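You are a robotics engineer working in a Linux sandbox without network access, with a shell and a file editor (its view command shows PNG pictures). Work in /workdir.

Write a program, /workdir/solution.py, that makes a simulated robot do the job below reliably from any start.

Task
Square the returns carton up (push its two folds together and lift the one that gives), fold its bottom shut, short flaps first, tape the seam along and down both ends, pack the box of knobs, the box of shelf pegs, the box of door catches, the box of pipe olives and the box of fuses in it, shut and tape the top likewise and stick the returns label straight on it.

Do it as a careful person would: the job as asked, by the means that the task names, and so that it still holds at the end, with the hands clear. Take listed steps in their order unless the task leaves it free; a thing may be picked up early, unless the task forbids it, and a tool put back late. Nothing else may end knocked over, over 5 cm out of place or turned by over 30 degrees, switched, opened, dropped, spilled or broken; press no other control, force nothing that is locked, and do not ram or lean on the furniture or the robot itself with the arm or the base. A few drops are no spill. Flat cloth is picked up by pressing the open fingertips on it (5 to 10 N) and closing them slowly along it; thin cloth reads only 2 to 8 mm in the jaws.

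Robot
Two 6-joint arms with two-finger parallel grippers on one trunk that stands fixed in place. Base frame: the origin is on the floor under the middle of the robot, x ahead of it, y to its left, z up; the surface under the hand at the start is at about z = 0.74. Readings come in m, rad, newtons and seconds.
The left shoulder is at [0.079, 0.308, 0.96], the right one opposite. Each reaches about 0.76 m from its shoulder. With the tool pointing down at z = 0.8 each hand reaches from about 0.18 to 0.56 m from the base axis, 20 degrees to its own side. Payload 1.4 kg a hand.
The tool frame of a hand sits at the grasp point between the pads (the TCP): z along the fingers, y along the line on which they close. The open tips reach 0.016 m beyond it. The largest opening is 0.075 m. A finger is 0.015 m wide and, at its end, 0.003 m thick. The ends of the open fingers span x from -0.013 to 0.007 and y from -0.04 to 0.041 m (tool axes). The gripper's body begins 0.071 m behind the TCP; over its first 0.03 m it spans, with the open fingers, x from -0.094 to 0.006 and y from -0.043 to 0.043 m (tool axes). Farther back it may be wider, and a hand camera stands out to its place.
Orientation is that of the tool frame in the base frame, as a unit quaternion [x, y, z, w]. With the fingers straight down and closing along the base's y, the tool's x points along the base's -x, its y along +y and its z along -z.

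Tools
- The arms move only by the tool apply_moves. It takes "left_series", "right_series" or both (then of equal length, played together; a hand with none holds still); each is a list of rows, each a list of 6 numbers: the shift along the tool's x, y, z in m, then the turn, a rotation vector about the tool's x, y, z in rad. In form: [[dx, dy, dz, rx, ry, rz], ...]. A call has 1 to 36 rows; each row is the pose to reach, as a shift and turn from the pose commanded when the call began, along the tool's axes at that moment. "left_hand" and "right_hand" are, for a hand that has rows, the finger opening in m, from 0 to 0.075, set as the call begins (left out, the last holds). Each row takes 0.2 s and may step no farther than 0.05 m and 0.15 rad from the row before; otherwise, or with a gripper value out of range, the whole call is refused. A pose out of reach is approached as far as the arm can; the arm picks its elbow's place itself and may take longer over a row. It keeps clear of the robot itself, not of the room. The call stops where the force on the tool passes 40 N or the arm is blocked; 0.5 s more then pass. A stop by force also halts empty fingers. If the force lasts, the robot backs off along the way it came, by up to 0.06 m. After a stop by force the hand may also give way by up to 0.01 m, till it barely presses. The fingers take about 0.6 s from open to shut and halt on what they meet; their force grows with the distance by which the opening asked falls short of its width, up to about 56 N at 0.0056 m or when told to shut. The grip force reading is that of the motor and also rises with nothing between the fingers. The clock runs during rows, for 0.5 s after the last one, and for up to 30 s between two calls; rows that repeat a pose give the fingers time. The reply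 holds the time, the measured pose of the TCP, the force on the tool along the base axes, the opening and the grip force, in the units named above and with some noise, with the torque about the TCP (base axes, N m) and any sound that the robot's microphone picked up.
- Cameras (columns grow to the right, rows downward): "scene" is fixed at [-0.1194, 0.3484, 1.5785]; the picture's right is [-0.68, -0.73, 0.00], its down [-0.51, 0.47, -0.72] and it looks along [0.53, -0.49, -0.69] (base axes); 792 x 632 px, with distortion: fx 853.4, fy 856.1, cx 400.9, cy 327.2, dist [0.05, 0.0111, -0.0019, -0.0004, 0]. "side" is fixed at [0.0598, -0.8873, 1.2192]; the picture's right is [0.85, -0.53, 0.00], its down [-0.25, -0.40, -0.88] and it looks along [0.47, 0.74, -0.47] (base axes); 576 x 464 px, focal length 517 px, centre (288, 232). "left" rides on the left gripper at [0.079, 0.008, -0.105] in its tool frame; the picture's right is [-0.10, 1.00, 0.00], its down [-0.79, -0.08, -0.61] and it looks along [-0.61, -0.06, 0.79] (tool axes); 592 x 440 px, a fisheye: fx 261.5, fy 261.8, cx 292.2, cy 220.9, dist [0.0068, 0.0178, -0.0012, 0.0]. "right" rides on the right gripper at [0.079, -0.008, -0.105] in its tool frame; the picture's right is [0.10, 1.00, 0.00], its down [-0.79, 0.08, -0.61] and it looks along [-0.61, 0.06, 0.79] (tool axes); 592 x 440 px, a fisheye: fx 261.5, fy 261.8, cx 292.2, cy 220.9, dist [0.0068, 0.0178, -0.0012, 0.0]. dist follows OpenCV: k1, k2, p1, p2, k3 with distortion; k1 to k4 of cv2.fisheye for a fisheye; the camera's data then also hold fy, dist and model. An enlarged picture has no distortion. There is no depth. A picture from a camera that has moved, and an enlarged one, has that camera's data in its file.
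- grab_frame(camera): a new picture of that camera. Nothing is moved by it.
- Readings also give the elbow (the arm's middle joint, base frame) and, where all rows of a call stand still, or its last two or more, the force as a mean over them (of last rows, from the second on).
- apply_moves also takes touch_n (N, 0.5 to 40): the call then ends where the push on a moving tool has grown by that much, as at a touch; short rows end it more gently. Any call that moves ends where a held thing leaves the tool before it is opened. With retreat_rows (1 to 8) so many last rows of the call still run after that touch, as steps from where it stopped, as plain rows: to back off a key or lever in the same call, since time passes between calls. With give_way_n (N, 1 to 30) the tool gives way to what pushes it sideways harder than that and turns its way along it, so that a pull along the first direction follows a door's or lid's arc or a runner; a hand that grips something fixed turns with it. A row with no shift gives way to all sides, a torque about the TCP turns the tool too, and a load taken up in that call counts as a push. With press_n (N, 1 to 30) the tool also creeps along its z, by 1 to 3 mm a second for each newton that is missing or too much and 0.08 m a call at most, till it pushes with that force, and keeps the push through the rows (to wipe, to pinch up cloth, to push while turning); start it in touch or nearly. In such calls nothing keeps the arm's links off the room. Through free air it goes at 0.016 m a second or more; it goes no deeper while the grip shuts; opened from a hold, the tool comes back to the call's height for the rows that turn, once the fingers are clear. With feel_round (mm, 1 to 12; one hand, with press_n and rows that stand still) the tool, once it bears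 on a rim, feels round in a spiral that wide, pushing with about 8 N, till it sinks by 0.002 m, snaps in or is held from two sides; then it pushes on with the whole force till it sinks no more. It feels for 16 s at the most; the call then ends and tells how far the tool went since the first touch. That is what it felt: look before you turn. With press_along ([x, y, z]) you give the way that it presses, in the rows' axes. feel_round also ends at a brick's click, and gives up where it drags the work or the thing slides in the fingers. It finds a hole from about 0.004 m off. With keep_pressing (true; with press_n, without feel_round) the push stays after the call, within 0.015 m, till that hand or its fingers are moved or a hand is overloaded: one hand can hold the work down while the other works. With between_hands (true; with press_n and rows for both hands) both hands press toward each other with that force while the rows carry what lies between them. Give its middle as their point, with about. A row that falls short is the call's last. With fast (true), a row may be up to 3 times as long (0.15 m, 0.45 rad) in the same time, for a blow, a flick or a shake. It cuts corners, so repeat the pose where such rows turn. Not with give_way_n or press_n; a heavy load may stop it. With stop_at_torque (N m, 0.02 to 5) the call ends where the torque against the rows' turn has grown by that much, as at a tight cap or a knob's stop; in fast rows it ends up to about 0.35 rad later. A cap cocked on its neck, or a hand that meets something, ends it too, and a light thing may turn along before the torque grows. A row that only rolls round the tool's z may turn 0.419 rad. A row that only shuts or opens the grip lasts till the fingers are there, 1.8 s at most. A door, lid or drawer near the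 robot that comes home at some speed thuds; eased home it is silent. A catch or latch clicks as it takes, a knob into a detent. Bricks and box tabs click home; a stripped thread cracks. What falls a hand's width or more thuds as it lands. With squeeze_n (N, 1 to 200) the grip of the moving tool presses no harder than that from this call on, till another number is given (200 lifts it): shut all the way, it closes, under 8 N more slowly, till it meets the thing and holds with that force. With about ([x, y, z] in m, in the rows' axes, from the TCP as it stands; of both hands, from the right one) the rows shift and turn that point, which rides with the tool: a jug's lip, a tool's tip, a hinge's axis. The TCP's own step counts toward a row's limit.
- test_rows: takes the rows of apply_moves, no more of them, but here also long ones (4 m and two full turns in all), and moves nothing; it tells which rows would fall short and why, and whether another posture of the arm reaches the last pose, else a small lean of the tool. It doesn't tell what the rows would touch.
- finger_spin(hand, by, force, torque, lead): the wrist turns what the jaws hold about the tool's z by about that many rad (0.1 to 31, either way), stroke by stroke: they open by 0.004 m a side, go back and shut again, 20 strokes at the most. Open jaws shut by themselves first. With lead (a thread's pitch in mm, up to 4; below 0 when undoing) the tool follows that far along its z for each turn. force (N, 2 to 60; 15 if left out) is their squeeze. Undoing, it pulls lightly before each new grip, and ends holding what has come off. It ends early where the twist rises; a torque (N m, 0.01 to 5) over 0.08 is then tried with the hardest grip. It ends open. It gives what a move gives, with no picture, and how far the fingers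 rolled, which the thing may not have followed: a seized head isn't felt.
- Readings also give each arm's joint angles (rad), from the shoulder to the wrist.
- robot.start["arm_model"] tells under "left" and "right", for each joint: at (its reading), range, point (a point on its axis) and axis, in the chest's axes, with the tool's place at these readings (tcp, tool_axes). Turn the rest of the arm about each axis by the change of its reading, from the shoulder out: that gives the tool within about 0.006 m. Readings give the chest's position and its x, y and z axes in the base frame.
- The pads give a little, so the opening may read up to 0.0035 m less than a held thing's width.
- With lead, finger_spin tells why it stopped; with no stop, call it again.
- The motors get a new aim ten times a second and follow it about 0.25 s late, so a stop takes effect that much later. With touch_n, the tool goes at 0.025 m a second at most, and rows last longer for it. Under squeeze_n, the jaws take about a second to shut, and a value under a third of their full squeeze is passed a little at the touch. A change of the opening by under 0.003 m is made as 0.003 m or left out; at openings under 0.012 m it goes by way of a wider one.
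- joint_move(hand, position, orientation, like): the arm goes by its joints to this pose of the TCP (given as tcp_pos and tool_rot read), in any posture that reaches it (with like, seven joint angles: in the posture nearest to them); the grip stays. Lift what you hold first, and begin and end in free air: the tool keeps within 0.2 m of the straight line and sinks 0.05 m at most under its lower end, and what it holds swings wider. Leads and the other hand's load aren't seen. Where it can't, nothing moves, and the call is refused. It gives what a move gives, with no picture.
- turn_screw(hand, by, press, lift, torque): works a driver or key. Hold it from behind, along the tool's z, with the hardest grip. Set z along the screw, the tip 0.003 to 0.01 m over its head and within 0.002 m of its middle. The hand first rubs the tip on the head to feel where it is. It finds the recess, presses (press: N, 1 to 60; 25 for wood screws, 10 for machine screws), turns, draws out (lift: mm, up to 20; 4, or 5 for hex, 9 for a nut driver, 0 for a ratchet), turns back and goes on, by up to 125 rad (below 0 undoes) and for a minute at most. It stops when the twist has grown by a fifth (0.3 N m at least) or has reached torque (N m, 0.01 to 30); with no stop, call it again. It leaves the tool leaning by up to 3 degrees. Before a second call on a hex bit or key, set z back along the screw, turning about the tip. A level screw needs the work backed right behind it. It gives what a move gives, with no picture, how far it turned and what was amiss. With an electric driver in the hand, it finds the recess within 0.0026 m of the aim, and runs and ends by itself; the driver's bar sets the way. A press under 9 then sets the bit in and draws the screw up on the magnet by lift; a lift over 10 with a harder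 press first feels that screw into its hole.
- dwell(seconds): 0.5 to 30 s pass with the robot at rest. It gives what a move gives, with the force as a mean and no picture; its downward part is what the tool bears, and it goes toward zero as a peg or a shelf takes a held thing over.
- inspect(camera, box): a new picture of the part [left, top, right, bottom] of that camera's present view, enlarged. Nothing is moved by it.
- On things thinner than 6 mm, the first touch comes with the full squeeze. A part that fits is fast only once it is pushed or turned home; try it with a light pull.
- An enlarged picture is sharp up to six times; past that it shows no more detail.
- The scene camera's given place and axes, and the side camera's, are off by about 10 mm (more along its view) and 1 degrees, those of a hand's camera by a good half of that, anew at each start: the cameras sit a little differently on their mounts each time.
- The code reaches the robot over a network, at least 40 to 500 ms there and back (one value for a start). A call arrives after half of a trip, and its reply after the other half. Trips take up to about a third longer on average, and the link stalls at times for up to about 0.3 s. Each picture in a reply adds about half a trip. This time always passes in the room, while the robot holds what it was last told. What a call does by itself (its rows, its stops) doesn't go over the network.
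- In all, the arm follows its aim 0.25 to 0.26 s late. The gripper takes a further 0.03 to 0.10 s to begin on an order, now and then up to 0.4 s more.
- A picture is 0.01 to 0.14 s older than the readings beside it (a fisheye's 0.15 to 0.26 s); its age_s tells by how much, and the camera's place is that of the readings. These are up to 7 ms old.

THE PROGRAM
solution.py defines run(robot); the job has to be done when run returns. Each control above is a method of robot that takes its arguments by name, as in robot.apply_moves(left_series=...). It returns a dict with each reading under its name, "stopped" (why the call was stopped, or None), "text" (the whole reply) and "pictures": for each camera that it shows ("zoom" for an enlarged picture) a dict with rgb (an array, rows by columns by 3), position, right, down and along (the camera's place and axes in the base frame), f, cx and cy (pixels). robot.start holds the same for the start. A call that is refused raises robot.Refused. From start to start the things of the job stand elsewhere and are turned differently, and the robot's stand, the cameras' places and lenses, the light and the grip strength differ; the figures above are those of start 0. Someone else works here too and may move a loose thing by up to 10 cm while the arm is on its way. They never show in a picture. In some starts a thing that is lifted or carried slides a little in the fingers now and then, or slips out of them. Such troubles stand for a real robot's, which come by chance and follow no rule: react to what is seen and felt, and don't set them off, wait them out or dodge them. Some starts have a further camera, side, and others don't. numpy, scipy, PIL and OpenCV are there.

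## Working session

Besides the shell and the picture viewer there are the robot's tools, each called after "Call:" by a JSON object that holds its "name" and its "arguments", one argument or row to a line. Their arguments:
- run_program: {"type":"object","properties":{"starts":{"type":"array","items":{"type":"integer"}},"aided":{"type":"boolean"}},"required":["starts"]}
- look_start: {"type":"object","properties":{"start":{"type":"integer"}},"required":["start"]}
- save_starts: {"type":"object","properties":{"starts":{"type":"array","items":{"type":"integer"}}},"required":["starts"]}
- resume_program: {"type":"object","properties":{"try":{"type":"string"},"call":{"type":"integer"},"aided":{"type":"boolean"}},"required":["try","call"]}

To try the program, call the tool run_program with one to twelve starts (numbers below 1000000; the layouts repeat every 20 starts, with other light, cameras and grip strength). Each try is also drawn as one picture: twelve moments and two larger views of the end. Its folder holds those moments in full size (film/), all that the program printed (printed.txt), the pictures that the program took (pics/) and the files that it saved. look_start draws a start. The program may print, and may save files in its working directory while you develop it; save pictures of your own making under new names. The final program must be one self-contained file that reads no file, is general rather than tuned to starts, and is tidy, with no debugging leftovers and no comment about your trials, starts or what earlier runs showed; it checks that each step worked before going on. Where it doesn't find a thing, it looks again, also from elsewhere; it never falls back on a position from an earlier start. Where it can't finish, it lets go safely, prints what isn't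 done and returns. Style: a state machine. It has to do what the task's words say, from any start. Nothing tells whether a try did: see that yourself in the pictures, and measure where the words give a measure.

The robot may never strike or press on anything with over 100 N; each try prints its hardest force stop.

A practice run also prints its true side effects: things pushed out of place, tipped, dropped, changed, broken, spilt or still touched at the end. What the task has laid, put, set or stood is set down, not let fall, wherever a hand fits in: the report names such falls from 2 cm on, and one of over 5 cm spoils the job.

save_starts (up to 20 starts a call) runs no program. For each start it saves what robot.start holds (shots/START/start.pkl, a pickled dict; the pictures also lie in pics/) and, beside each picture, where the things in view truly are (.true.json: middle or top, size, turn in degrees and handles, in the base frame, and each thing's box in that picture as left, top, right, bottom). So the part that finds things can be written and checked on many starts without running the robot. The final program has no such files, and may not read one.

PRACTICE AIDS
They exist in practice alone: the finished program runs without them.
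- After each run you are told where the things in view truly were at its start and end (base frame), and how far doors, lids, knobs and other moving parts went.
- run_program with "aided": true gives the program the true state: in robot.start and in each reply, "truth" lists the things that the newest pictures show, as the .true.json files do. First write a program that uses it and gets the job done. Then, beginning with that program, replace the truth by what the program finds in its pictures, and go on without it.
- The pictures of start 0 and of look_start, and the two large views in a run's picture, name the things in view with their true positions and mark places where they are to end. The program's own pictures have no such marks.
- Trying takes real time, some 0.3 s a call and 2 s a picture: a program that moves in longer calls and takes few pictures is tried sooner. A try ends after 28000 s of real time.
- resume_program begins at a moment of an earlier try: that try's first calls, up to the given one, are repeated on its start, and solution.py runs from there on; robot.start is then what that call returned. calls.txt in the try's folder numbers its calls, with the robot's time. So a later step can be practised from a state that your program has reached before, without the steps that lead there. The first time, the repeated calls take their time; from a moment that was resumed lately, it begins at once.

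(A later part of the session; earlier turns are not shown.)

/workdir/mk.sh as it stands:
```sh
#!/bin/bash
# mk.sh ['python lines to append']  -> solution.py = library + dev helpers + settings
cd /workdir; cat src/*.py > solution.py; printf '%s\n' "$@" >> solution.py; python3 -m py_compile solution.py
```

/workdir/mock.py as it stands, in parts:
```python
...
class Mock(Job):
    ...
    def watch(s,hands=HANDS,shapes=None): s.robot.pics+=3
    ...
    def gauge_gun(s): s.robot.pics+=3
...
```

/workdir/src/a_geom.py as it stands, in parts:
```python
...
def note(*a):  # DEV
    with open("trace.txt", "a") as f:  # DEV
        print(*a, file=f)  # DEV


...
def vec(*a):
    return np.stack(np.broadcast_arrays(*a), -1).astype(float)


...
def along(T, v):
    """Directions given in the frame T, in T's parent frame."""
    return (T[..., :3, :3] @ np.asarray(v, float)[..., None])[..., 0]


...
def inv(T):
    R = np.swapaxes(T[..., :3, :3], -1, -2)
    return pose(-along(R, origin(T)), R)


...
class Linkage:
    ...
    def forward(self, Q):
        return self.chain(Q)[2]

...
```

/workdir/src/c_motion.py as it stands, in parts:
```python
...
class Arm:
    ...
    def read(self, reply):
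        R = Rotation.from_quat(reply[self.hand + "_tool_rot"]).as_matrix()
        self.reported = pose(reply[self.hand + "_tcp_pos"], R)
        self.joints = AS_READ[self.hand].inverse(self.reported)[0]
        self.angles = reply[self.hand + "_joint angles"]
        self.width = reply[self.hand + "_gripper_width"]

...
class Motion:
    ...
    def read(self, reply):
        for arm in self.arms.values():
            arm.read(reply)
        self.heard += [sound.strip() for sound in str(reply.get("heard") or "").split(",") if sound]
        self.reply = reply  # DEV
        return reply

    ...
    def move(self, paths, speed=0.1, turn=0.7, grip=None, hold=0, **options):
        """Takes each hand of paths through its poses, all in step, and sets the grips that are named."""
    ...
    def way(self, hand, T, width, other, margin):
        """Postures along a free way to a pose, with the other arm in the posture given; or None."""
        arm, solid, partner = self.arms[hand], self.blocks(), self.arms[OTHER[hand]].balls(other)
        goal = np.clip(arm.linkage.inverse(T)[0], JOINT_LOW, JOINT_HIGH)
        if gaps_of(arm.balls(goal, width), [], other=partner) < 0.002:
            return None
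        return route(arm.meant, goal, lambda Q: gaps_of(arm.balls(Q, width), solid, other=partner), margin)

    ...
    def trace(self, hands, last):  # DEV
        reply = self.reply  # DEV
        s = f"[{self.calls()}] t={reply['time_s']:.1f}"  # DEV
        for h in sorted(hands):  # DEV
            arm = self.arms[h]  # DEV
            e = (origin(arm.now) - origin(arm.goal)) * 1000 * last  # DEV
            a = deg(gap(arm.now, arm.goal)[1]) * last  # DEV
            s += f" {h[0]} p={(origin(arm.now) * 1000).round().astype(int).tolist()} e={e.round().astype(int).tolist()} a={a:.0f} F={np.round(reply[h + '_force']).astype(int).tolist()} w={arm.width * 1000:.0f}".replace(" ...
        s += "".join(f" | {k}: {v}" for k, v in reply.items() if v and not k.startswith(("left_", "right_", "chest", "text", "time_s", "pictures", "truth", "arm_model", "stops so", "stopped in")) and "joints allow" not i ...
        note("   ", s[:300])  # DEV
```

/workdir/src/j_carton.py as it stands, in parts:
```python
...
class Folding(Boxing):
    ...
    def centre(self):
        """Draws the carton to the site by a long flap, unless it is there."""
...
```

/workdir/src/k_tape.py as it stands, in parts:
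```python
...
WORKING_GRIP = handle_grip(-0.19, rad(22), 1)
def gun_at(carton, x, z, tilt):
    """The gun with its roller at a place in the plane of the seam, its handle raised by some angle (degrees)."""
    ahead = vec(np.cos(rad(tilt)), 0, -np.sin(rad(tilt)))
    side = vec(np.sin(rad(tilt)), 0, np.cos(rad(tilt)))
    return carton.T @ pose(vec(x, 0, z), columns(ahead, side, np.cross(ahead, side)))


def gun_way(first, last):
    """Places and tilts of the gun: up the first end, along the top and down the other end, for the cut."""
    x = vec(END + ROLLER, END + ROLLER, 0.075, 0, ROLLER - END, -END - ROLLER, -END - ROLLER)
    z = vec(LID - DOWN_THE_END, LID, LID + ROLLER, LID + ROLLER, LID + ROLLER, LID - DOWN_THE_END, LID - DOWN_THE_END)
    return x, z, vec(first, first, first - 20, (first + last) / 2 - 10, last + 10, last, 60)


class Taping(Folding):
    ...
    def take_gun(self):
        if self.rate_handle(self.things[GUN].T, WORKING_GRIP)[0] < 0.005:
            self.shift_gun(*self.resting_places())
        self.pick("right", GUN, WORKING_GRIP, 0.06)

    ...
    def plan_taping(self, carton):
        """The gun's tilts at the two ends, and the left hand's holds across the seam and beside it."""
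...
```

```bash
cd /workdir; grep -v "plan get a view" runs/049_start0/trace.txt | cut -c1-230 | head -150
```

```text
resumed /workdir/runs/047_start0/cp_0028_CLEAR.pkl
=== CLEAR call 28 t=35.3 real 0
site [ 0.41 -0.14  0.74] -54.0 0.024
  shuttle knobs by left lean 0 skew 0 to [0.515 0.28  0.758] 180.0
    [29] t=37.8 l p=[412,-43,846] e=[-2,-1,2] a=0 F=[-4,5,-1] w=69
  see confirm knobs [32] sc+si+le share 0.67 n 91 1.00/0.31/0.55 p [ 0.412 -0.042  0.758] yaw 76.1 TRUE [0.407, -0.046, 0.758] 76.0 0
    [33] t=40.0 l p=[412,-45,777] e=[0,-3,3] a=1 F=[2,-2,1] w=69
    [34] t=41.1 l p=[410,-40,769] e=[-2,3,-5] a=1 F=[-2,2,0] w=69
    [35] t=42.1 l p=[410,-39,770] e=[-2,3,-4] a=1 F=[-3,4,0] w=69
    [36] t=44.9 l p=[411,-41,772] e=[-1,1,-2] a=1 F=[3,-2,2] w=44
    [37] t=46.1 l p=[411,-41,818] e=[-1,2,-6] a=1 F=[-1,0,-2] w=44
    [38] t=49.8 l p=[516,281,826] e=[1,1,2] a=1 F=[1,0,0] w=44
    [39] t=51.0 l p=[516,281,784] e=[1,1,2] a=0 F=[0,0,0] w=44
    [40] t=52.0 l p=[514,281,772] e=[-1,1,1] a=0 F=[0,0,0] w=44
    [41] t=53.2 l p=[514,281,769] e=[-1,1,-2] a=0 F=[-1,0,0] w=69
    [42] t=54.9 l p=[514,281,842] e=[-1,1,-2] a=0 F=[-1,0,0] w=69
  see confirm knobs [45] sc+si+le share 0.76 n 72 1.00/0.39/- p [0.515 0.281 0.758] yaw -179.5 TRUE [0.513, 0.272, 0.758] -180.0 0
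  shuttle pipe olives by left lean 28 skew 0 to [0.615 0.26  0.756] -120.0
    [46] t=57.8 l p=[506,-20,832] e=[-3,0,-4] a=1 F=[2,-1,0] w=66
  see confirm pipe olives [49] sc+si+le share 0.95 n 77 1.00/0.92/0.82 p [ 0.522 -0.029  0.755] yaw 143.6 TRUE [0.516, -0.035, 0.756] -37.0 0
    [50] t=60.0 l p=[522,-31,771] e=[0,-2,3] a=1 F=[-4,3,0] w=66
    [51] t=61.0 l p=[522,-30,767] e=[0,-1,-1] a=0 F=[-3,2,1] w=66
    [52] t=64.0 l p=[522,-29,767] e=[0,0,-1] a=0 F=[-2,0,1] w=41
    [53] t=65.3 l p=[513,-21,812] e=[1,1,-5] a=1 F=[3,-3,-2] w=41
    [54] t=69.2 l p=[607,251,818] e=[-2,2,1] a=0 F=[-7,1,-1] w=41
    [55] t=70.4 l p=[616,260,779] e=[1,0,3] a=0 F=[2,0,-2] w=41
    [56] t=71.4 l p=[615,260,772] e=[0,0,7] a=0 F=[1,0,2] w=41
    [57] t=72.6 l p=[614,260,764] e=[-1,0,-1] a=0 F=[1,-1,1] w=66
    [58] t=74.2 l p=[606,243,834] e=[0,-2,-2] a=1 F=[-1,0,-1] w=66
  see confirm pipe olives [61] sc+si+le share 0.52 n 67 0.72/0.23/0.00 p [0.616 0.257 0.756] yaw -119.2 TRUE [0.612, 0.249, 0.756] 60.0 0
=== SQUARE call 61 t=74.2 real 61
  plan square the carton: 0.0212 (108 of 108)
  squaring 0.02 [25] [0.1] [0.1] [0.] 0.045 0.028
    [62] t=79.2 l p=[415,-86,805] e=[-2,1,-3] a=0 F=[3,-2,-1] w=0 r p=[474,-537,810] e=[1,0,2] a=0 F=[-1,0,0] w=0
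  see watch [66] sc+si+le+ri share 0.99 n 652 0.99/0.99/0.97/0.99 p [ 0.447 -0.315  0.746] wall [ 0.436 -0.231  0.742] yaw -82.8 up 0.00 corner 2 flaps [0, 0, -1, 0] TRUE [0.429, -0.235, 0.742] yaw -83.0 tilt 0 bw=178
    [67] t=81.3 l p=[414,-87,763] e=[-2,0,0] a=0 F=[1,0,1] w=0 r p=[474,-538,764] e=[0,-1,1] a=0 F=[2,-2,1] w=0
    [68] t=82.3 l p=[416,-88,763] e=[-1,-1,0] a=0 F=[-1,2,1] w=0
    [69] t=83.1 l p=[417,-91,756] e=[0,1,0] a=0 F=[-2,1,1] w=0 r p=[473,-535,759] e=[0,-1,3] a=0 F=[0,0,1] w=0
    [70] t=84.5 l p=[416,-103,755] e=[-2,-1,-4] a=0 F=[-2,4,2] w=0 r p=[468,-519,754] e=[-4,5,-5] a=2 F=[3,-6,-1] w=0
    [71] t=86.8 l p=[417,-106,757] e=[-1,-5,-1] a=1 F=[-3,16,2] w=0 r p=[468,-514,754] e=[-4,10,-4] a=2 F=[1,-16,-1] w=0
    [72] t=90.2 l p=[417,-100,755] e=[-1,0,-2] a=0 F=[2,4,1] w=0 r p=[473,-493,863] e=[6,-16,2] a=3 F=[2,-11,2] w=0
    [73] t=93.4 l p=[419,-93,751] e=[-1,24,-13] a=5 F=[-4,10,3] w=0 r p=[456,-344,916] e=[5,-4,13] a=3 F=[1,-2,10] w=0
    [74] t=96.2 l p=[407,7,887] e=[1,1,-4] a=0 F=[1,-2,0] w=0
    [75] t=102.2 r p=[439,-260,851] e=[-2,1,-5] a=2 F=[-2,-4,4] w=0
    [76] t=108.1 r p=[457,-396,907] e=[-1,0,-1] a=0 F=[2,0,-1] w=0
    [77] t=109.3 r p=[462,-426,955] e=[0,0,-4] a=0 F=[-2,0,-1] w=0
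    [78] t=111.8 l p=[386,-69,999] e=[1,0,-2] a=0 F=[0,1,-1] w=0 r p=[376,-345,977] e=[1,-1,0] a=0 F=[2,0,1] w=0
  see watch [82] sc+si+le+ri share 0.96 n 863 0.99/0.97/0.94/0.95 p [ 0.443 -0.237  0.828] wall [ 0.441 -0.226  0.742] yaw -81.8 up -0.00 corner 82 flaps [0, 0, -1, 0] TRUE [0.434, -0.23, 0.742] yaw -82.0 tilt 0 bw=98 rw=82 lw=82
=== STAND call 82 t=111.8 real 126
  plan stand the carton up: 0.0153 (7 of 8)
  stand left 28 80 [0.05  0.    0.074] [-0.77  0.   -0.64]
    [83] t=117.7 l p=[280,-192,977] e=[0,0,0] a=0 F=[0,0,1] w=60
    [84] t=118.9 l p=[279,-182,930] e=[-2,0,-1] a=0 F=[0,0,0] w=60
  see watch [88] sc+si+le+ri share 0.92 n 863 0.75/0.97/0.96/0.96 p [ 0.443 -0.237  0.827] wall [ 0.441 -0.226  0.741] yaw -81.9 up 0.00 corner 82 flaps [0, 0, -1, 0] TRUE [0.434, -0.23, 0.742] yaw -82.0 tilt 0 bw=98 rw=82 lw=82
    [89] t=121.5 l p=[314,-216,916] e=[0,0,1] a=1 F=[-1,3,0] w=60
    [90] t=122.9 l p=[324,-214,926] e=[0,0,-3] a=0 F=[0,-1,-1] w=42
    [91] t=128.3 l p=[408,-205,988] e=[-17,-5,-30] a=7 F=[-5,5,-3] w=7
    [92] t=129.5 l p=[409,-204,983] e=[-17,-4,-34] a=9 F=[-3,1,-4] w=4
    [93] t=133.8 l p=[428,-107,1049] e=[2,0,3] a=1 F=[1,-1,1] w=3
    [94] t=135.3 l p=[419,-84,1026] e=[1,2,-2] a=0 F=[3,-3,1] w=3
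    [95] t=137.0 l p=[455,-60,1004] e=[-2,-2,3] a=1 F=[0,0,1] w=24
    [96] t=138.4 l p=[434,-34,1029] e=[0,-2,-1] a=0 F=[2,-1,1] w=60
    [97] t=140.3 l p=[374,62,1040] e=[0,0,0] a=0 F=[1,-1,0] w=60 r p=[325,-266,981] e=[0,-1,0] a=0 F=[1,0,1] w=0
  see watch [101] sc+si+le+ri share 0.98 n 855 0.98/0.97/0.97/0.97 p [ 0.398 -0.165  0.876] wall [ 0.322 -0.206  0.876] yaw -48.0 up 1.00 corner 76 flaps [-1, 0, 0, 1] TRUE [0.316, -0.211, 0.876] yaw -48.0 tilt 90 rw=77 lw=77 bw=1
=== BOTTOM_SHORT call 101 t=140.3 real 172
  pinch crease 0 right 0.0172 [-0.032  0.     0.074] [ 0.34  0.   -0.94]
  plan fold a flap: 0.0172 (1 of 1)
    [102] t=144.3 r p=[439,-280,1039] e=[0,0,0] a=0 F=[-2,0,-3] w=50
  see watch [106] sc+si+le+ri share 0.96 n 1018 0.98/0.97/0.97/0.89 p [ 0.399 -0.165  0.876] wall [ 0.323 -0.207  0.876] yaw -47.9 up 1.00 corner 76 flaps [-1, 0, 0, 1] TRUE [0.316, -0.211, 0.876] yaw -48.0 tilt 90 rw=77 lw=77 bw=
    [107] t=146.8 r p=[451,-273,997] e=[-1,-1,0] a=0 F=[0,-1,2] w=50
    [108] t=149.5 r p=[451,-273,995] e=[0,-1,-2] a=0 F=[-2,0,1] w=3
    [109] t=152.7 r p=[426,-225,975] e=[-1,0,-1] a=0 F=[1,-1,6] w=3
    [110] t=154.1 r p=[439,-248,992] e=[-1,0,0] a=0 F=[-3,0,-2] w=50
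    [111] t=155.3 r p=[419,-243,1033] e=[0,0,0] a=0 F=[1,-1,-2] w=50
  see watch [115] sc+si+le+ri share 0.95 n 1010 0.98/0.99/0.97/0.83 p [ 0.397 -0.156  0.876] wall [ 0.324 -0.202  0.876] yaw -49.4 up 1.00 corner 82 flaps [19, -1, 0, 1] TRUE [0.317, -0.207, 0.876] yaw -50.0 tilt 90 rbf=19 rw=82 l
  pinch crease 2 right 0.0203 [0.    0.    0.074] [-0.34  0.   -0.94]
  plan fold a flap: 0.0203 (1 of 1)
    [116] t=158.6 r p=[306,-72,1039] e=[1,-1,0] a=0 F=[1,0,0] w=50
  see watch [120] sc+si+le+ri share 0.92 n 989 0.90/0.99/0.96/0.82 p [ 0.397 -0.156  0.876] wall [ 0.324 -0.202  0.876] yaw -49.4 up 1.00 corner 82 flaps [19, -1, 0, 1] TRUE [0.317, -0.207, 0.876] yaw -50.0 tilt 90 lw=82 bw=98 rbf
    [121] t=160.9 r p=[317,-65,995] e=[-1,-1,-2] a=0 F=[0,0,1] w=50
    [122] t=163.7 r p=[317,-65,994] e=[-1,-1,-4] a=1 F=[-1,0,1] w=3
    [123] t=166.9 r p=[345,-108,974] e=[-1,-1,-2] a=1 F=[2,0,5] w=3
    [124] t=168.4 r p=[332,-85,992] e=[1,0,0] a=0 F=[-1,0,-2] w=50
    [125] t=169.6 r p=[326,-105,1032] e=[0,0,0] a=0 F=[-1,0,-2] w=50
  see watch [129] sc+si+le+ri share 0.90 n 947 0.95/0.99/0.92/0.71 p [ 0.403 -0.164  0.876] wall [ 0.33  -0.212  0.876] yaw -49.4 up 1.00 corner 83 flaps [19, -1, 19, -1] TRUE [0.323, -0.216, 0.876] yaw -50.0 tilt 90 lbf=20 lw=83 
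  plan push two flaps in: 0.0153 (1 of 1)
    [130] t=173.6 l p=[321,-45,1042] e=[0,1,0] a=0 F=[-2,3,-1] w=0 r p=[458,-254,1045] e=[-1,-1,-1] a=0 F=[-2,0,-3] w=0
  see watch [134] sc+si+le+ri share 0.94 n 913 0.99/0.99/0.96/0.78 p [ 0.402 -0.164  0.876] wall [ 0.33  -0.212  0.876] yaw -49.6 up 1.00 corner 83 flaps [20, -1, 20, -1] TRUE [0.323, -0.216, 0.876] yaw -50.0 tilt 90 rbf=19 lbf=20
    [135] t=175.8 l p=[323,-67,1002] e=[-1,0,-1] a=0 F=[0,1,1] w=0 r p=[473,-254,1003] e=[0,-1,-1] a=0 F=[0,1,0] w=0
    tips [(7, 0.065), (7, 0.065)]
    [136] t=177.3 l p=[346,-95,996] e=[4,-1,3] a=2 F=[-4,5,0] w=0 r p=[456,-230,993] e=[0,-3,-1] a=1 F=[3,-3,4] w=0
    tips [(38, 0.071), (35, 0.064)]
    [137] t=178.3 l p=[354,-108,973] e=[1,4,4] a=1 F=[-2,6,2] w=0 r p=[457,-218,975] e=[13,-10,5] a=4 F=[4,-2,3] w=0
    tips [(61, 0.065), (52, 0.056)]
    [138] t=179.3 l p=[358,-113,954] e=[1,5,4] a=1 F=[1,2,9] w=0 r p=[450,-211,955] e=[10,-9,4] a=3 F=[3,-2,5] w=0
    tips [(78, 0.063), (75, 0.054)]
    [139] t=180.5 l p=[356,-109,913] e=[-2,8,-10] a=3 F=[2,-2,3] w=0 r p=[448,-211,924] e=[8,-9,-1] a=3 F=[-1,0,5] w=0
    tips [(117, 0.061), (109, 0.054)]
    [140] t=181.7 l p=[345,-96,881] e=[-3,7,-8] a=3 F=[3,-3,1] w=0 r p=[456,-221,895] e=[5,-3,4] a=2 F=[-2,3,3] w=0
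    tips [(149, 0.068), (141, 0.059)]
    [141] t=182.5 l p=[342,-90,876] e=[0,2,-4] a=1 F=[3,-4,2] w=0 r p=[452,-223,885] e=[-4,5,3] a=1 F=[-5,3,4] w=0
    tips [(155, 0.069), (145, 0.067)]
    [142] t=183.3 l p=[342,-90,876] e=[1,2,-5] a=1 F=[2,-3,0] w=0 r p=[453,-223,885] e=[-4,5,3] a=1 F=[-6,4,4] w=0
    tips [(155, 0.07), (146, 0.067)]
    [143] t=184.2 l p=[342,-90,876] e=[1,2,-5] a=1 F=[5,-6,1] w=0 r p=[453,-223,885] e=[-4,5,3] a=1 F=[-5,5,5] w=0
    tips [(155, 0.07), (146, 0.067)]
    [144] t=185.0 l p=[341,-90,876] e=[0,2,-5] a=1 F=[5,-6,1] w=0 r p=[453,-223,885] e=[-4,5,3] a=1 F=[-6,4,5] w=0
    tips [(156, 0.069), (146, 0.067)]
    [145] t=185.8 l p=[340,-90,876] e=[-1,2,-5] a=1 F=[5,-6,1] w=0 r p=[453,-223,885] e=[-4,5,3] a=1 F=[-7,4,5] w=0
    tips [(156, 0.07), (146, 0.067)]
    [146] t=186.6 l p=[341,-89,875] e=[0,4,-5] a=1 F=[4,-4,0] w=0 r p=[453,-224,885] e=[-4,4,3] a=1 F=[-5,5,7] w=0
    tips [(157, 0.069), (146, 0.067)]
    [147] t=187.4 l p=[340,-89,875] e=[-1,4,-5] a=1 F=[4,-6,2] w=0 r p=[453,-224,885] e=[-4,4,3] a=1 F=[-6,6,7] w=0
    [148] t=189.5 l p=[340,-89,875] e=[-1,4,-5] a=1 F=[4,-5,1] w=0 r p=[453,-224,885] e=[-4,4,3] a=1 F=[-5,6,6] w=0
    tips [(157, 0.069), (146, 0.067)]
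    [149] t=191.7 l p=[355,-111,963] e=[1,1,-6] a=1 F=[-1,2,-2] w=0 r p=[443,-209,969] e=[-1,0,-1] a=0 F=[-3,-1,0] w=0
    [150] t=192.7 l p=[353,-100,1016] e=[1,-1,-1] a=0 F=[0,-1,1] w=0 r p=[435,-209,1019] e=[0,-1,-1] a=0 F=[0,0,-2] w=0
    [151] t=195.2 l p=[342,-11,1078] e=[1,-1,-2] a=0 F=[2,-2,2] w=0 r p=[313,-272,995] e=[1,-1,-1] a=1 F=[0,0,1] w=0
  see watch [155] sc+si+le+ri share 0.97 n 887 0.98/0.98/0.92/0.98 p [ 0.398 -0.162  0.877] wall [ 0.332 -0.217  0.876] yaw -48.9 up 1.00 corner 89 flaps [90, -1, 92, -1] TRUE [0.325, -0.221, 0.876] yaw -49.0 tilt 90 rbf=90 lbf=92
=== BOTTOM_LONG call 155 t=195.2 real 287
  pinch crease 1 left 0.0054 [0.1   0.    0.074] [-0.94  0.   -0.34]
  plan fold a flap: 0.0054 (1 of 1)
    [156] t=198.4 l p=[372,2,1016] e=[0,0,-2] a=0 F=[1,-2,1] w=50
  see watch [160] sc+si+le+ri share 0.97 n 841 0.96/0.99/0.95/0.99 p [ 0.398 -0.162  0.877] wall [ 0.332 -0.217  0.877] yaw -48.9 up 1.00 corner 89 flaps [90, -1, 92, -1] TRUE [0.325, -0.221, 0.876] yaw -49.0 tilt 90 lbf=92 rbf=90
    [161] t=200.5 l p=[401,-29,1001] e=[1,1,-2] a=0 F=[-2,2,-2] w=50
    [162] t=203.5 l p=[402,-30,1003] e=[2,0,1] a=0 F=[-1,1,0] w=3
    [163] t=209.7 l p=[339,-85,957] e=[-5,-7,11] a=5 F=[-3,3,10] w=3
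    [164] t=211.7 l p=[361,-64,983] e=[0,-1,0] a=0 F=[-2,-1,-1] w=50
    [165] t=212.9 l p=[327,-39,995] e=[1,0,0] a=0 F=[2,-1,0] w=50
  see watch [169] sc+si+le+ri share 0.95 n 818 0.90/0.97/0.98/0.97 p [ 0.397 -0.162  0.877] wall [ 0.333 -0.222  0.876] yaw -44.6 up 1.00 corner 88 flaps [88, 34, 93, 1] TRUE [0.327, -0.226, 0.876] yaw -45.0 tilt 90 lbf=92 lw=88 b
  pinch crease 3 left 0.0057 [-0.1    0.     0.074] [ 0.94  0.   -0.34]
  plan fold a flap: 0.0057 (1 of 1)
    [170] t=216.2 l p=[234,-121,1016] e=[1,1,-2] a=1 F=[0,2,-1] w=50
  see watch [174] sc+si+le+ri share 0.93 n 761 0.87/0.99/0.88/0.98 p [ 0.397 -0.162  0.876] wall [ 0.334 -0.222  0.876] yaw -44.5 up 1.00 corner 88 flaps [88, 33, 92, 0] TRUE [0.327, -0.226, 0.876] yaw -45.0 tilt 90 lbf=92 lw=88 r
    [175] t=218.4 l p=[263,-151,1001] e=[0,1,-1] a=0 F=[0,2,-1] w=50
    [176] t=221.5 l p=[263,-152,1000] e=[1,0,-1] a=0 F=[0,2,0] w=3
    [177] t=227.7 l p=[312,-99,940] e=[-1,1,-5] a=1 F=[1,-1,4] w=3
    [178] t=229.8 l p=[299,-117,982] e=[1,0,-1] a=0 F=[0,0,-2] w=50
    [179] t=231.0 l p=[275,-81,994] e=[0,-1,0] a=0 F=[1,-2,0] w=50
  see watch [183] sc+si+le+ri share 0.96 n 828 0.92/0.99/0.93/0.99 p [ 0.396 -0.162  0.876] wall [ 0.333 -0.222  0.877] yaw -44.5 up 1.00 corner 88 flaps [88, 34, 92, 38] TRUE [0.326, -0.226, 0.876] yaw -45.0 tilt 90 fbf=39 lbf=92
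  plan push two flaps in: 0.0278 (1 of 1)
    [184] t=236.3 l p=[454,-71,1030] e=[0,0,1] a=1 F=[-4,2,-2] w=0 r p=[326,-227,1041] e=[1,0,-2] a=0 F=[-1,0,-1] w=0
  see watch [188] sc+si+le+ri share 0.97 n 980 0.99/0.99/0.99/0.91 p [ 0.396 -0.162  0.877] wall [ 0.333 -0.221  0.877] yaw -44.5 up 1.00 corner 88 flaps [89, 34, 92, 38] TRUE [0.326, -0.226, 0.876] yaw -45.0 tilt 90 bbf=34 fbf=39
    [189] t=238.9 l p=[447,-105,1001] e=[0,0,1] a=0 F=[0,0,0] w=0 r p=[341,-212,1003] e=[0,0,-1] a=0 F=[0,-1,1] w=0
    tips [(22, 0.067), (22, 0.065)]
    [190] t=240.3 l p=[422,-124,979] e=[-5,2,-2] a=2 F=[4,0,3] w=0 r p=[363,-191,984] e=[2,0,-1] a=0 F=[0,-3,2] w=0
    tips [(55, 0.066), (53, 0.067)]
    [191] t=241.5 l p=[413,-133,953] e=[-3,4,3] a=1 F=[1,2,6] w=0 r p=[374,-181,956] e=[1,-1,3] a=0 F=[0,-2,5] w=0
    tips [(80, 0.066), (81, 0.067)]
    [192] t=242.3 l p=[418,-138,947] e=[3,-1,8] a=1 F=[2,0,4] w=0 r p=[375,-180,945] e=[2,-1,2] a=0 F=[0,-1,6] w=0
```

```bash
cd /workdir && grep -v "plan get a view" runs/049_start0/trace.txt | cut -c1-230 | tail -n +151
```

```text
    tips [(85, 0.065), (90, 0.067)]
    [193] t=243.1 l p=[419,-138,946] e=[4,0,7] a=1 F=[0,1,4] w=0 r p=[375,-180,943] e=[2,0,1] a=0 F=[1,0,5] w=0
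    tips [(85, 0.064), (92, 0.067)]
    [194] t=243.9 l p=[420,-138,945] e=[4,0,6] a=2 F=[0,1,5] w=0 r p=[375,-180,942] e=[2,-1,-1] a=0 F=[1,0,6] w=0
    tips [(86, 0.063), (93, 0.067)]
    [195] t=244.8 l p=[420,-137,945] e=[5,0,6] a=2 F=[2,0,6] w=0 r p=[375,-180,941] e=[2,-1,-2] a=0 F=[1,0,5] w=0
    tips [(86, 0.063), (94, 0.067)]
    [196] t=245.6 l p=[419,-137,944] e=[4,0,5] a=1 F=[0,1,5] w=0 r p=[375,-180,940] e=[2,-1,-2] a=0 F=[0,-1,5] w=0
    tips [(87, 0.063), (94, 0.067)]
    [197] t=246.6 l p=[419,-137,943] e=[4,1,4] a=1 F=[0,-1,6] w=0 r p=[375,-180,940] e=[2,-1,-2] a=0 F=[0,0,6] w=0
    tips [(88, 0.063), (94, 0.067)]
    [198] t=248.7 l p=[419,-137,943] e=[4,1,4] a=1 F=[1,0,5] w=0 r p=[375,-180,940] e=[2,-1,-2] a=0 F=[0,-1,5] w=0
    tips [(88, 0.063), (94, 0.067)]
    [199] t=250.7 l p=[443,-108,998] e=[0,1,0] a=0 F=[-3,2,-2] w=0 r p=[346,-207,1001] e=[0,0,-1] a=0 F=[0,0,-2] w=0
    [200] t=251.7 l p=[447,-88,1045] e=[0,0,2] a=0 F=[-4,2,-2] w=0 r p=[336,-216,1049] e=[0,0,-1] a=0 F=[-1,0,-1] w=0
    [201] t=254.1 l p=[379,-63,1027] e=[0,1,-3] a=0 F=[0,0,0] w=0 r p=[331,-247,1025] e=[0,0,-1] a=1 F=[-2,0,-2] w=0
  see watch [205] sc+si+le+ri share 0.97 n 941 0.98/0.99/0.92/0.99 p [ 0.395 -0.163  0.877] wall [ 0.332 -0.222  0.877] yaw -44.5 up 1.00 corner 88 flaps [89, 50, 92, 52] TRUE [0.325, -0.226, 0.876] yaw -45.0 tilt 90 fbf=52 bbf=50
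=== BOTTOM_TAPE call 205 t=254.1 real 427
  see watch [209] sc+si+le+ri share 0.97 n 941 0.99/0.99/0.92/0.98 p [ 0.395 -0.163  0.877] wall [ 0.332 -0.222  0.877] yaw -44.5 up 1.00 corner 88 flaps [89, 50, 93, 52] TRUE [0.325, -0.226, 0.876] yaw -45.0 tilt 90 fbf=52 bbf=50
  plan shift the gun: 1.0230 (60 of 760)
  gun to [ 0.597 -0.638  0.769] 23.0 [22.] [-1]
    [210] t=259.8 r p=[454,-668,843] e=[-1,-1,8] a=0 F=[0,-1,1] w=60
  see confirm tape gun [213] sc+si+ri share 0.77 n 255 0.57/0.90/0.80 p [ 0.521 -0.654  0.771] yaw 2.8 TRUE [0.509, -0.651, 0.769] 2.0 0
    [214] t=262.2 r p=[466,-668,768] e=[0,0,1] a=0 F=[2,-2,0] w=60
    [215] t=263.9 r p=[467,-668,767] e=[1,0,0] a=0 F=[0,-1,2] w=22
    [216] t=265.1 r p=[458,-669,810] e=[1,-1,-6] a=1 F=[4,-4,-5] w=22
    [217] t=266.5 r p=[391,-686,806] e=[-4,2,-10] a=1 F=[1,-1,-5] w=22
    [218] t=267.7 r p=[403,-686,780] e=[-1,-2,5] a=1 F=[0,-1,-3] w=22
    [219] t=268.8 r p=[403,-686,768] e=[-1,-2,4] a=1 F=[1,-2,-2] w=22
    [220] t=270.0 r p=[404,-685,767] e=[-1,-1,3] a=1 F=[0,0,2] w=60
    [221] t=271.6 r p=[392,-688,833] e=[0,1,-3] a=1 F=[0,0,-1] w=60
  see confirm tape gun [224] sc+si+ri share 0.76 n 183 0.94/0.54/0.65 p [ 0.449 -0.654  0.771] yaw 23.1 TRUE [0.435, -0.653, 0.769] 23.0 0
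    [225] t=276.7 r p=[393,-663,838] e=[0,0,0] a=0 F=[0,0,1] w=60
    [226] t=278.6 r p=[396,-690,835] e=[0,0,-1] a=0 F=[2,-2,-1] w=60
  see confirm tape gun [229] sc+si+ri share 0.68 n 193 0.75/0.56/- p [ 0.446 -0.655  0.771] yaw 23.4 TRUE [0.435, -0.653, 0.769] 23.0 0
    [230] t=280.8 r p=[406,-684,770] e=[2,1,3] a=0 F=[0,0,1] w=60
    [231] t=281.8 r p=[405,-685,766] e=[1,0,-1] a=0 F=[-2,4,1] w=60
    [232] t=283.4 r p=[406,-686,766] e=[1,-1,-1] a=0 F=[0,-1,2] w=22
    [233] t=284.7 r p=[395,-690,811] e=[-1,-1,-5] a=0 F=[2,-4,-6] w=22
  taping [105] [35] 0.009 0.01 [-0.077 -0.     0.067] [ 0.42  0.   -0.91] 0.016 [-0.056  0.074  0.065] [ 0.37 -0.53 -0.77]
  plan tape the carton where it stands: 0.0133 (1 of 1)
    [234] t=290.0 r p=[562,-433,1056] e=[0,0,0] a=0 F=[0,-1,0] w=0 | stopped: stopped in row 20 (right hand): the held thing left the tool; the commanded pose is now the measured one | heard: thud
!!! TROUBLE BOTTOM_TAPE stopped in row 20 (right hand): the held thing left the tool
    [235] t=290.9 l p=[378,-63,1027] e=[0,0,-1] a=0 F=[1,1,0] w=0 r p=[562,-431,1068] e=[1,2,12] a=2 F=[3,-3,2] w=0
    [236] t=292.1 l p=[378,-63,1027] e=[0,0,0] a=0 F=[0,0,1] w=0
  see find tape gun [240] sc+si+le+ri share 0.74 n 101 0.77/0.93/0.56 p [ 0.629 -0.365  0.77 ] yaw 122.6
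    [241] t=295.7 l p=[379,-64,1032] e=[1,0,1] a=0 F=[-2,2,-2] w=0 r p=[325,-284,996] e=[0,0,0] a=0 F=[1,-2,1] w=0
  see watch [245] sc+si+le+ri share 0.53 n 912 0.50/0.50/0.57/0.60 p [ 0.391 -0.167  0.876] wall [ 0.324 -0.222  0.877] yaw -52.2 up 1.00 corner 92 flaps [87, 50, 83, 52] TRUE [0.29, -0.189, 0.876] yaw -53.0 tilt 90 bbf=50 fbf=52 
  see seek [247] sc+si+le+ri share 0.91 n 740 0.88/0.89/0.93/0.98 p [ 0.366 -0.134  0.877] wall [ 0.295 -0.184  0.877] yaw -52.5 up 1.00 corner 88 flaps [90, 50, 92, 52] TRUE [0.29, -0.189, 0.876] yaw -53.0 tilt 90 bbf=50 fbf=52 l
```

View /workdir/runs/049_start0/film.png

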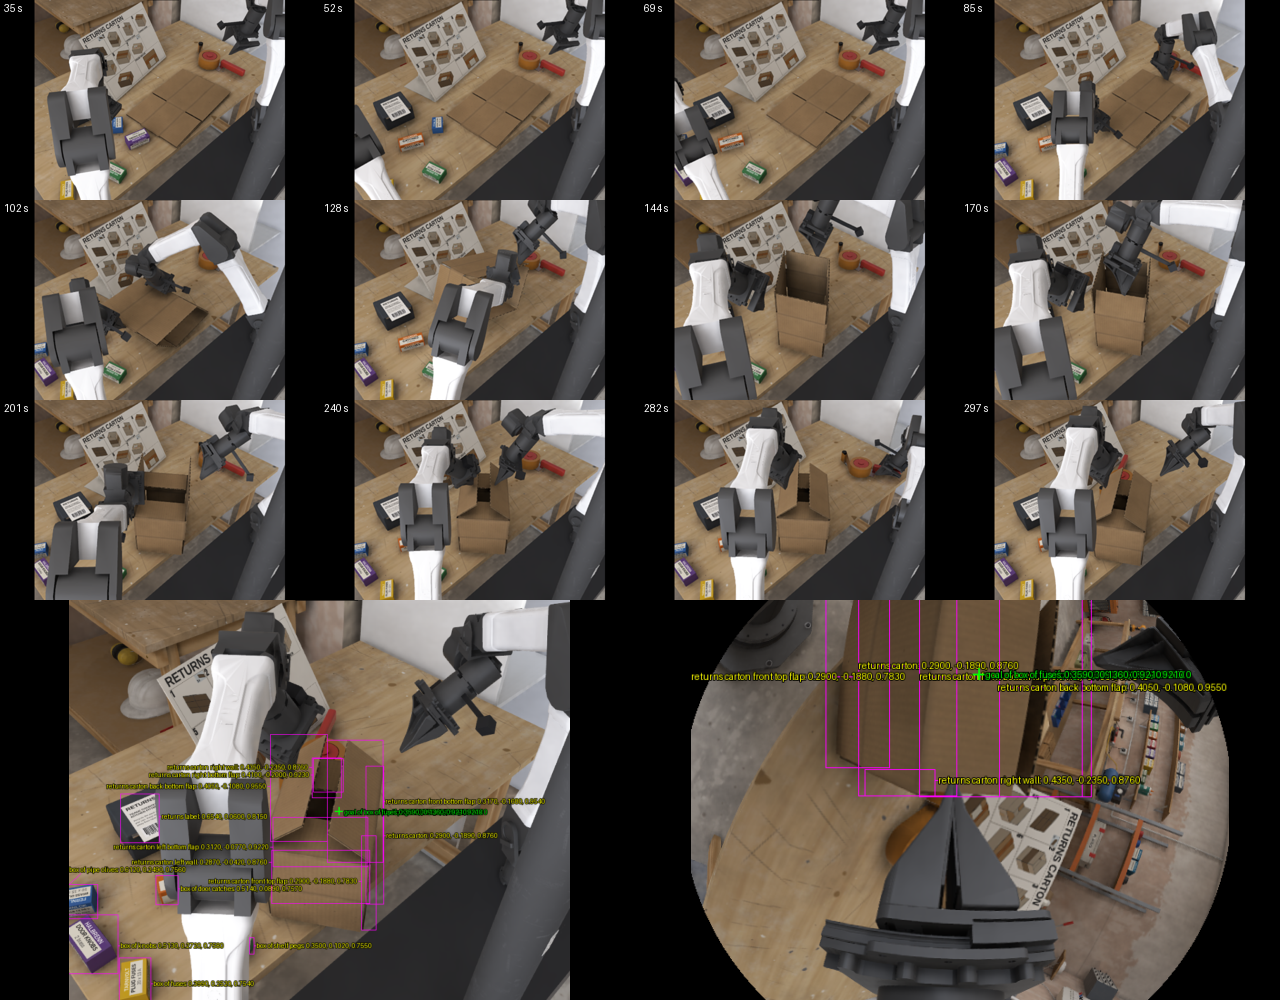

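```bash
cd /workdir && python3 - <<'E'
s=open('src/c_motion.py').read()
s=s.replace("""w={arm.width * 1000:.0f}".replace""","""w={arm.width * 1000:.0f}{'/%.0f' % reply[h + '_gripper_force'] if reply[h + '_gripper_force'] > 3 and arm.width > 0.0009 else ''}".replace""")
open('src/c_motion.py','w').write(s)
E
cat > tmp/x1.py <<'E'
def EXPERIMENT(j):
    j.watch(); j.centre(); j.take_gun()
    score, (first, last), across, beside = j.plan_taping(j.carton)
    xs, zs, tilts = gun_way(first, last)
    T = gun_at(j.carton, xs[:3] + vec(0.035, 0, 0), zs[:3], tilts[:3]) @ WORKING_GRIP
    arm = j.arms["right"]
    Q = j.way("right", T[0], arm.width, j.arms["left"].joints, 0.018)
    note("way", Q.round(2)[::4])
    for part in np.array_split(Q, 6):
        j.move({"right": arm.linkage.forward(part)}, 0.23, 0.68)
        note("  torque", j.reply["right_ft_torque"], "gravity in gun", along(inv(arm.now @ inv(WORKING_GRIP)), -Z).round(2))
        j.gauge_gun()
E
./mk.sh "$(cat tmp/x1.py)"
```

```text
(no output)
```

Call:
{"name": "resume_program", "arguments": {
  "try": "049_start0",
  "call": 205,
  "aided": true
}}

```text
start 0: the program crashed; ended at 255 s after 0 calls; force stops 0; side effects: none; picture: runs/050_start0/film.png
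truly, at the start (base frame, m): returns carton middle [0.429, -0.235, 0.742], turned -83.0 degrees; box of knobs middle [0.407, -0.046, 0.758], turned 76.0 degrees; returns carton inside top [0.385, -0.24, 0.828], turned -83.0 degrees; box of shelf pegs middle [0.35, 0.102, 0.755], turned 19.0 degrees; box of door catches middle [0.514, 0.089, 0.757], turned -113.0 degrees; box of pipe olives middle [0.516, -0.035, 0.756], turned -37.0 degrees; box of fuses middle [0.399, 0.252, 0.754], turned -30.0 degrees; returns label middle [0.654, 0.06, 0.815], turned -97.0 degrees; returns carton left bottom flap middle [0.335, -0.211, 0.749], turned to 0.0 degrees (shut 90.0, open 0.0); returns carton front bottom flap middle [0.336, -0.246, 0.742], turned to 0.0 degrees (shut 90.0, open 0.0); returns carton left wall middle [0.425, -0.2, 0.749], turned to 2.0 degrees (shut 90.0, open 0.0); returns carton back bottom flap middle [0.357, -0.415, 0.752], turned to 0.0 degrees (shut 90.0, open 0.0); returns carton left top flap middle [0.514, -0.189, 0.749], turned to 0.0 degrees (shut 90.0, open 0.0); returns carton front top flap middle [0.522, -0.223, 0.742], turned to 0.0 degrees (shut 90.0, open 0.0); returns carton back wall middle [0.45, -0.403, 0.752], turned to 178.0 degrees (shut 90.0, open 0.0); returns carton right bottom flap middle [0.365, -0.449, 0.745], turned to -0.0 degrees (shut 90.0, open 0.0)
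truly, at the end (base frame, m): returns carton middle [0.35, -0.311, 0.876], turned -22.0 degrees; box of knobs middle [0.513, 0.272, 0.758], turned -180.0 degrees; returns carton inside top [0.382, -0.23, 0.921], turned -22.0 degrees; box of shelf pegs middle [0.35, 0.102, 0.755], turned 19.0 degrees; box of door catches middle [0.514, 0.089, 0.757], turned -113.0 degrees; box of pipe olives middle [0.612, 0.248, 0.756], turned 60.0 degrees; box of fuses middle [0.399, 0.252, 0.754], turned -30.0 degrees; returns label middle [0.654, 0.06, 0.815], turned -97.0 degrees; returns carton left bottom flap middle [0.303, -0.208, 0.964], turned to 18.5 degrees (shut 90.0, open 0.0); returns carton front bottom flap middle [0.348, -0.315, 0.97], turned to -5.5 degrees (shut 90.0, open 0.0); returns carton back bottom flap middle [0.462, -0.178, 0.97], turned to -0.1 degrees (shut 90.0, open 0.0); returns carton left wall middle [0.293, -0.199, 0.876], turned to 71.1 degrees (shut 90.0, open 0.0); returns carton back wall middle [0.462, -0.178, 0.876], turned to 108.9 degrees (shut 90.0, open 0.0); returns carton right bottom flap middle [0.519, -0.291, 0.966], turned to -1.4 degrees (shut 90.0, open 0.0); returns carton left top flap middle [0.292, -0.198, 0.787], turned to -1.2 degrees (shut 90.0, open 0.0); returns carton right wall middle [0.519, -0.29, 0.876], turned to 71.1 degrees (shut 90.0, open 0.0)
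truly, parts that move: returns carton left bottom flap turns from 90 (shut) to 0 (open) degrees: 0 at the start, -1.5 to 43.7 on the way, 18.5 at the end; returns carton front bottom flap turns from 90 (shut) to 0 (open) degrees: 0 at the start, -18.3 to 10.5 on the way, -5.5 at the end; returns carton left wall turns from 90 (shut) to 0 (open) degrees: 2 at the start, 2 to 135 on the way, 71.1 at the end; returns carton back bottom flap turns from 90 (shut) to 0 (open) degrees: 0 at the start, -12.1 to 0.7 on the way, -0.1 at the end; returns carton left top flap turns from 90 (shut) to 0 (open) degrees: 0 at the start, -1.2 to 0 on the way, -1.2 at the end; returns carton front top flap turns from 90 (shut) to 0 (open) degrees: 0 at the start, -2.3 to 3.4 on the way, 1.1 at the end; returns carton back wall turns from 90 (shut) to 0 (open) degrees: 178 at the start, 45 to 178 on the way, 108.9 at the end; returns carton right bottom flap turns from 90 (shut) to 0 (open) degrees: -0 at the start, -1.6 to -0 on the way, -1.4 at the end
Traceback (most recent call last):
  File "solution.py", line 2800, in run
    assert job, ("no checkpoint", robot.start["time_s"], list(robot.start))
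           ^^^
AssertionError: ('no checkpoint', 254.6, ['stopped', 'text', 'time_s', 'left_tcp_pos', 'left_tool_rot', 'left_force', 'left_ft_torque', 'left_gripper_width', 'left_gripper_force', 'left_joint angles', 'left_elbow', 'right_tcp_pos', 'right_tool_rot', 'right_force', 'right_ft_torque', 'right_gripper_width', 'right_gripper_force', 'right_joint angles', 'right_elbow', 'chest position', 'chest axes', 'taken', 'truth', 'pictures', 'arm_model'])
```

```bash
cd /workdir; paste runs/049_start0/calls.txt runs/050_start0/calls.txt | awk 'NR<32 && NR>26 || NR%12==0 || NR==205'; ls runs/050_start0 runs/049_start0; ls runs/050_start0/film
```

```text
12 20.1 s dwell	12 20.1 s dwell
24 34.6 s apply_moves	24 34.6 s apply_moves
27 35.1 s grab_frame	27 35.1 s grab_frame
28 35.3 s grab_frame	28 35.3 s grab_frame
29 37.8 s apply_moves	29 37.8 s apply_moves
30 37.9 s inspect	30 37.9 s inspect
31 38.1 s inspect	31 38.1 s inspect
36 44.9 s apply_moves	36 44.9 s apply_moves
48 58.1 s inspect	48 58.1 s inspect
60 74.5 s inspect	60 74.5 s inspect
72 90.2 s apply_moves	72 90.3 s apply_moves
84 118.9 s apply_moves	84 119.0 s apply_moves
96 138.4 s apply_moves	96 138.6 s apply_moves
108 149.5 s apply_moves	108 149.7 s apply_moves
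120 159.3 s grab_frame	120 159.5 s grab_frame
132 173.9 s inspect	132 173.9 s inspect
144 185.0 s apply_moves	144 185.2 s apply_moves
156 198.4 s apply_moves	156 198.6 s apply_moves
168 213.3 s grab_frame	168 213.2 s grab_frame
180 231.1 s inspect	180 230.5 s inspect
192 242.3 s apply_moves	192 241.8 s apply_moves
204 254.7 s grab_frame	204 254.4 s grab_frame
205 254.8 s grab_frame	205 254.6 s grab_frame
216 265.1 s apply_moves	
228 278.8 s inspect	
240 292.7 s grab_frame	
runs/049_start0:
calls.txt
cp_0028_CLEAR.pkl
cp_0061_SQUARE.pkl
cp_0082_STAND.pkl
cp_0101_BOTTOM_SHORT.pkl
cp_0155_BOTTOM_LONG.pkl
cp_0205_BOTTOM_TAPE.pkl
film
film.png
pics
printed.txt
see
solution.py
trace.txt

runs/050_start0:
calls.txt
film
film.png
pics
printed.txt
solution.py
00_35s.png
01_52s.png
02_64s.png
03_79s.png
04_90s.png
05_108s.png
06_129s.png
07_153s.png
08_170s.png
09_201s.png
10_227s.png
11_255s.png
```

```bash
cd /workdir && grep -n "def stand_up" -A42 old/exp/lib2.py old/exp/lib1.py | cut -c1-220 | head -70; python3 - <<'E'
import cv2,numpy as np,glob
a=[cv2.resize(cv2.imread(f'/workdir/runs/050_start0/film/{n}.png'),(528,420)) for n in ('05_108s','06_129s','07_153s')]
cv2.imwrite('/workdir/tmp/a.png',np.hstack(a))
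E
```

```text
old/exp/lib2.py:79:def stand_up(A,C,to,yaw,cam='side',lo=28,hi=70):
old/exp/lib2.py-80-    far=-corners_of(C.copy(np.eye(4)))[:,2].min()
old/exp/lib2.py-81-    E=vec(0,-0.087,-far);yaw0=yaw_of(C.T[:3,0]);E0=at(C.T,E);E0[2]=TABLE
old/exp/lib2.py-82-    E1=vec(*to,TABLE)-0.087*heading(yaw+math.pi/2)
old/exp/lib2.py-83-    def K(t):
old/exp/lib2.py-84-        s=np.interp(t,[lo,hi],[0,1]);R=rot(Z,yaw0+s*wrap(yaw-yaw0))@rot(X,rad(90-t))
old/exp/lib2.py-85-        return pose(E0+s*(E1-E0)-R@E+Z*np.interp(s,[0,0.2,0.8,1],[0,0.015,0.015,0]),R)
old/exp/lib2.py-86-    def H(c,t,back=0):
old/exp/lib2.py-87-        R=pinch_pose(C.copy(K(np.clip(t,lo,hi))),1,0,*c[1:])[:3,:3]
old/exp/lib2.py-88-        return pose(pinch_pose(C.copy(K(t)),1,0,*c[1:])[:3,3]-back*R[:,2],R)
old/exp/lib2.py-89-    checks=[(0,0.05),(0,0),(lo,0),((lo+hi)/2,0),(hi,0),(90,0),(90,0.04)]
old/exp/lib2.py-90-    def sc(c):
old/exp/lib2.py-91-        T=[H(c,*k) for k in checks];r=[]
old/exp/lib2.py-92-        if reach(c[0],T)<0.08: return reach(c[0],T)-1
old/exp/lib2.py-93-        for k,t in zip(checks,T):
old/exp/lib2.py-94-            b=C.copy(K(k[0])).blocks();del b[4];A.room.things['carton']=b;r.append(A.rate(c[0],[t],other=None,width=0.04))
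old/exp/lib2.py-95-        return min(min(r),0.02)-0.004*abs(c[1])-0.05*abs(c[3])
old/exp/lib2.py-96-    c,s=best([(h,rad(g),k,al) for h in HANDS for g in range(-60,61,10) for k in (1,-1) for al in(0,-0.03,0.03)],sc);note('== stand',c[0],deg(c[1]),c[2:],s)
old/exp/lib2.py-97-    h=c[0];A.room.things['carton']=C.blocks()
old/exp/lib2.py-98-    A.travel(h,H(c,0,0.05),0.06)
old/exp/lib2.py-99-    A.move({h:H(c,0)},speed=0.08)
old/exp/lib2.py-100-    A.move({h:H(c,3)},grip={h:0.022},speed=0.03)
old/exp/lib2.py-101-    A.move({h:[H(c,t) for t in np.linspace(3,lo,6)]},grip={h:0},squeeze_n=10,speed=0.06);snap(A,'lifted',cam)
old/exp/lib2.py-102-    A.grip(h,0,2,squeeze_n=40)
old/exp/lib2.py-103-    A.load[h]=(1.1,at(inv(H(c,lo)),K(lo)[:3,3]))
old/exp/lib2.py-104-    A.move({h:[A.loaded(h,H(c,t)) for t in np.linspace(lo,hi,11)[1:-1]]},speed=0.1,turn=0.5);snap(A,'over',cam)
old/exp/lib2.py-105-    A.load[h]=(0,vec(0,0,0))
old/exp/lib2.py-106-    A.move({h:H(c,hi)},speed=0.04);snap(A,'down',cam)
old/exp/lib2.py-107-    A.move({h:[H(c,t) for t in np.linspace(hi,90,6)]},grip={h:0.024},speed=0.06);snap(A,'laid',cam)
old/exp/lib2.py-108-    A.move({h:H(c,90,0.04)},grip={h:0.06},speed=0.06);snap(A,'stood',cam)
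old/exp/lib2.py-109-    C.T=K(90);A.room.things['carton']=C.blocks();return h
```

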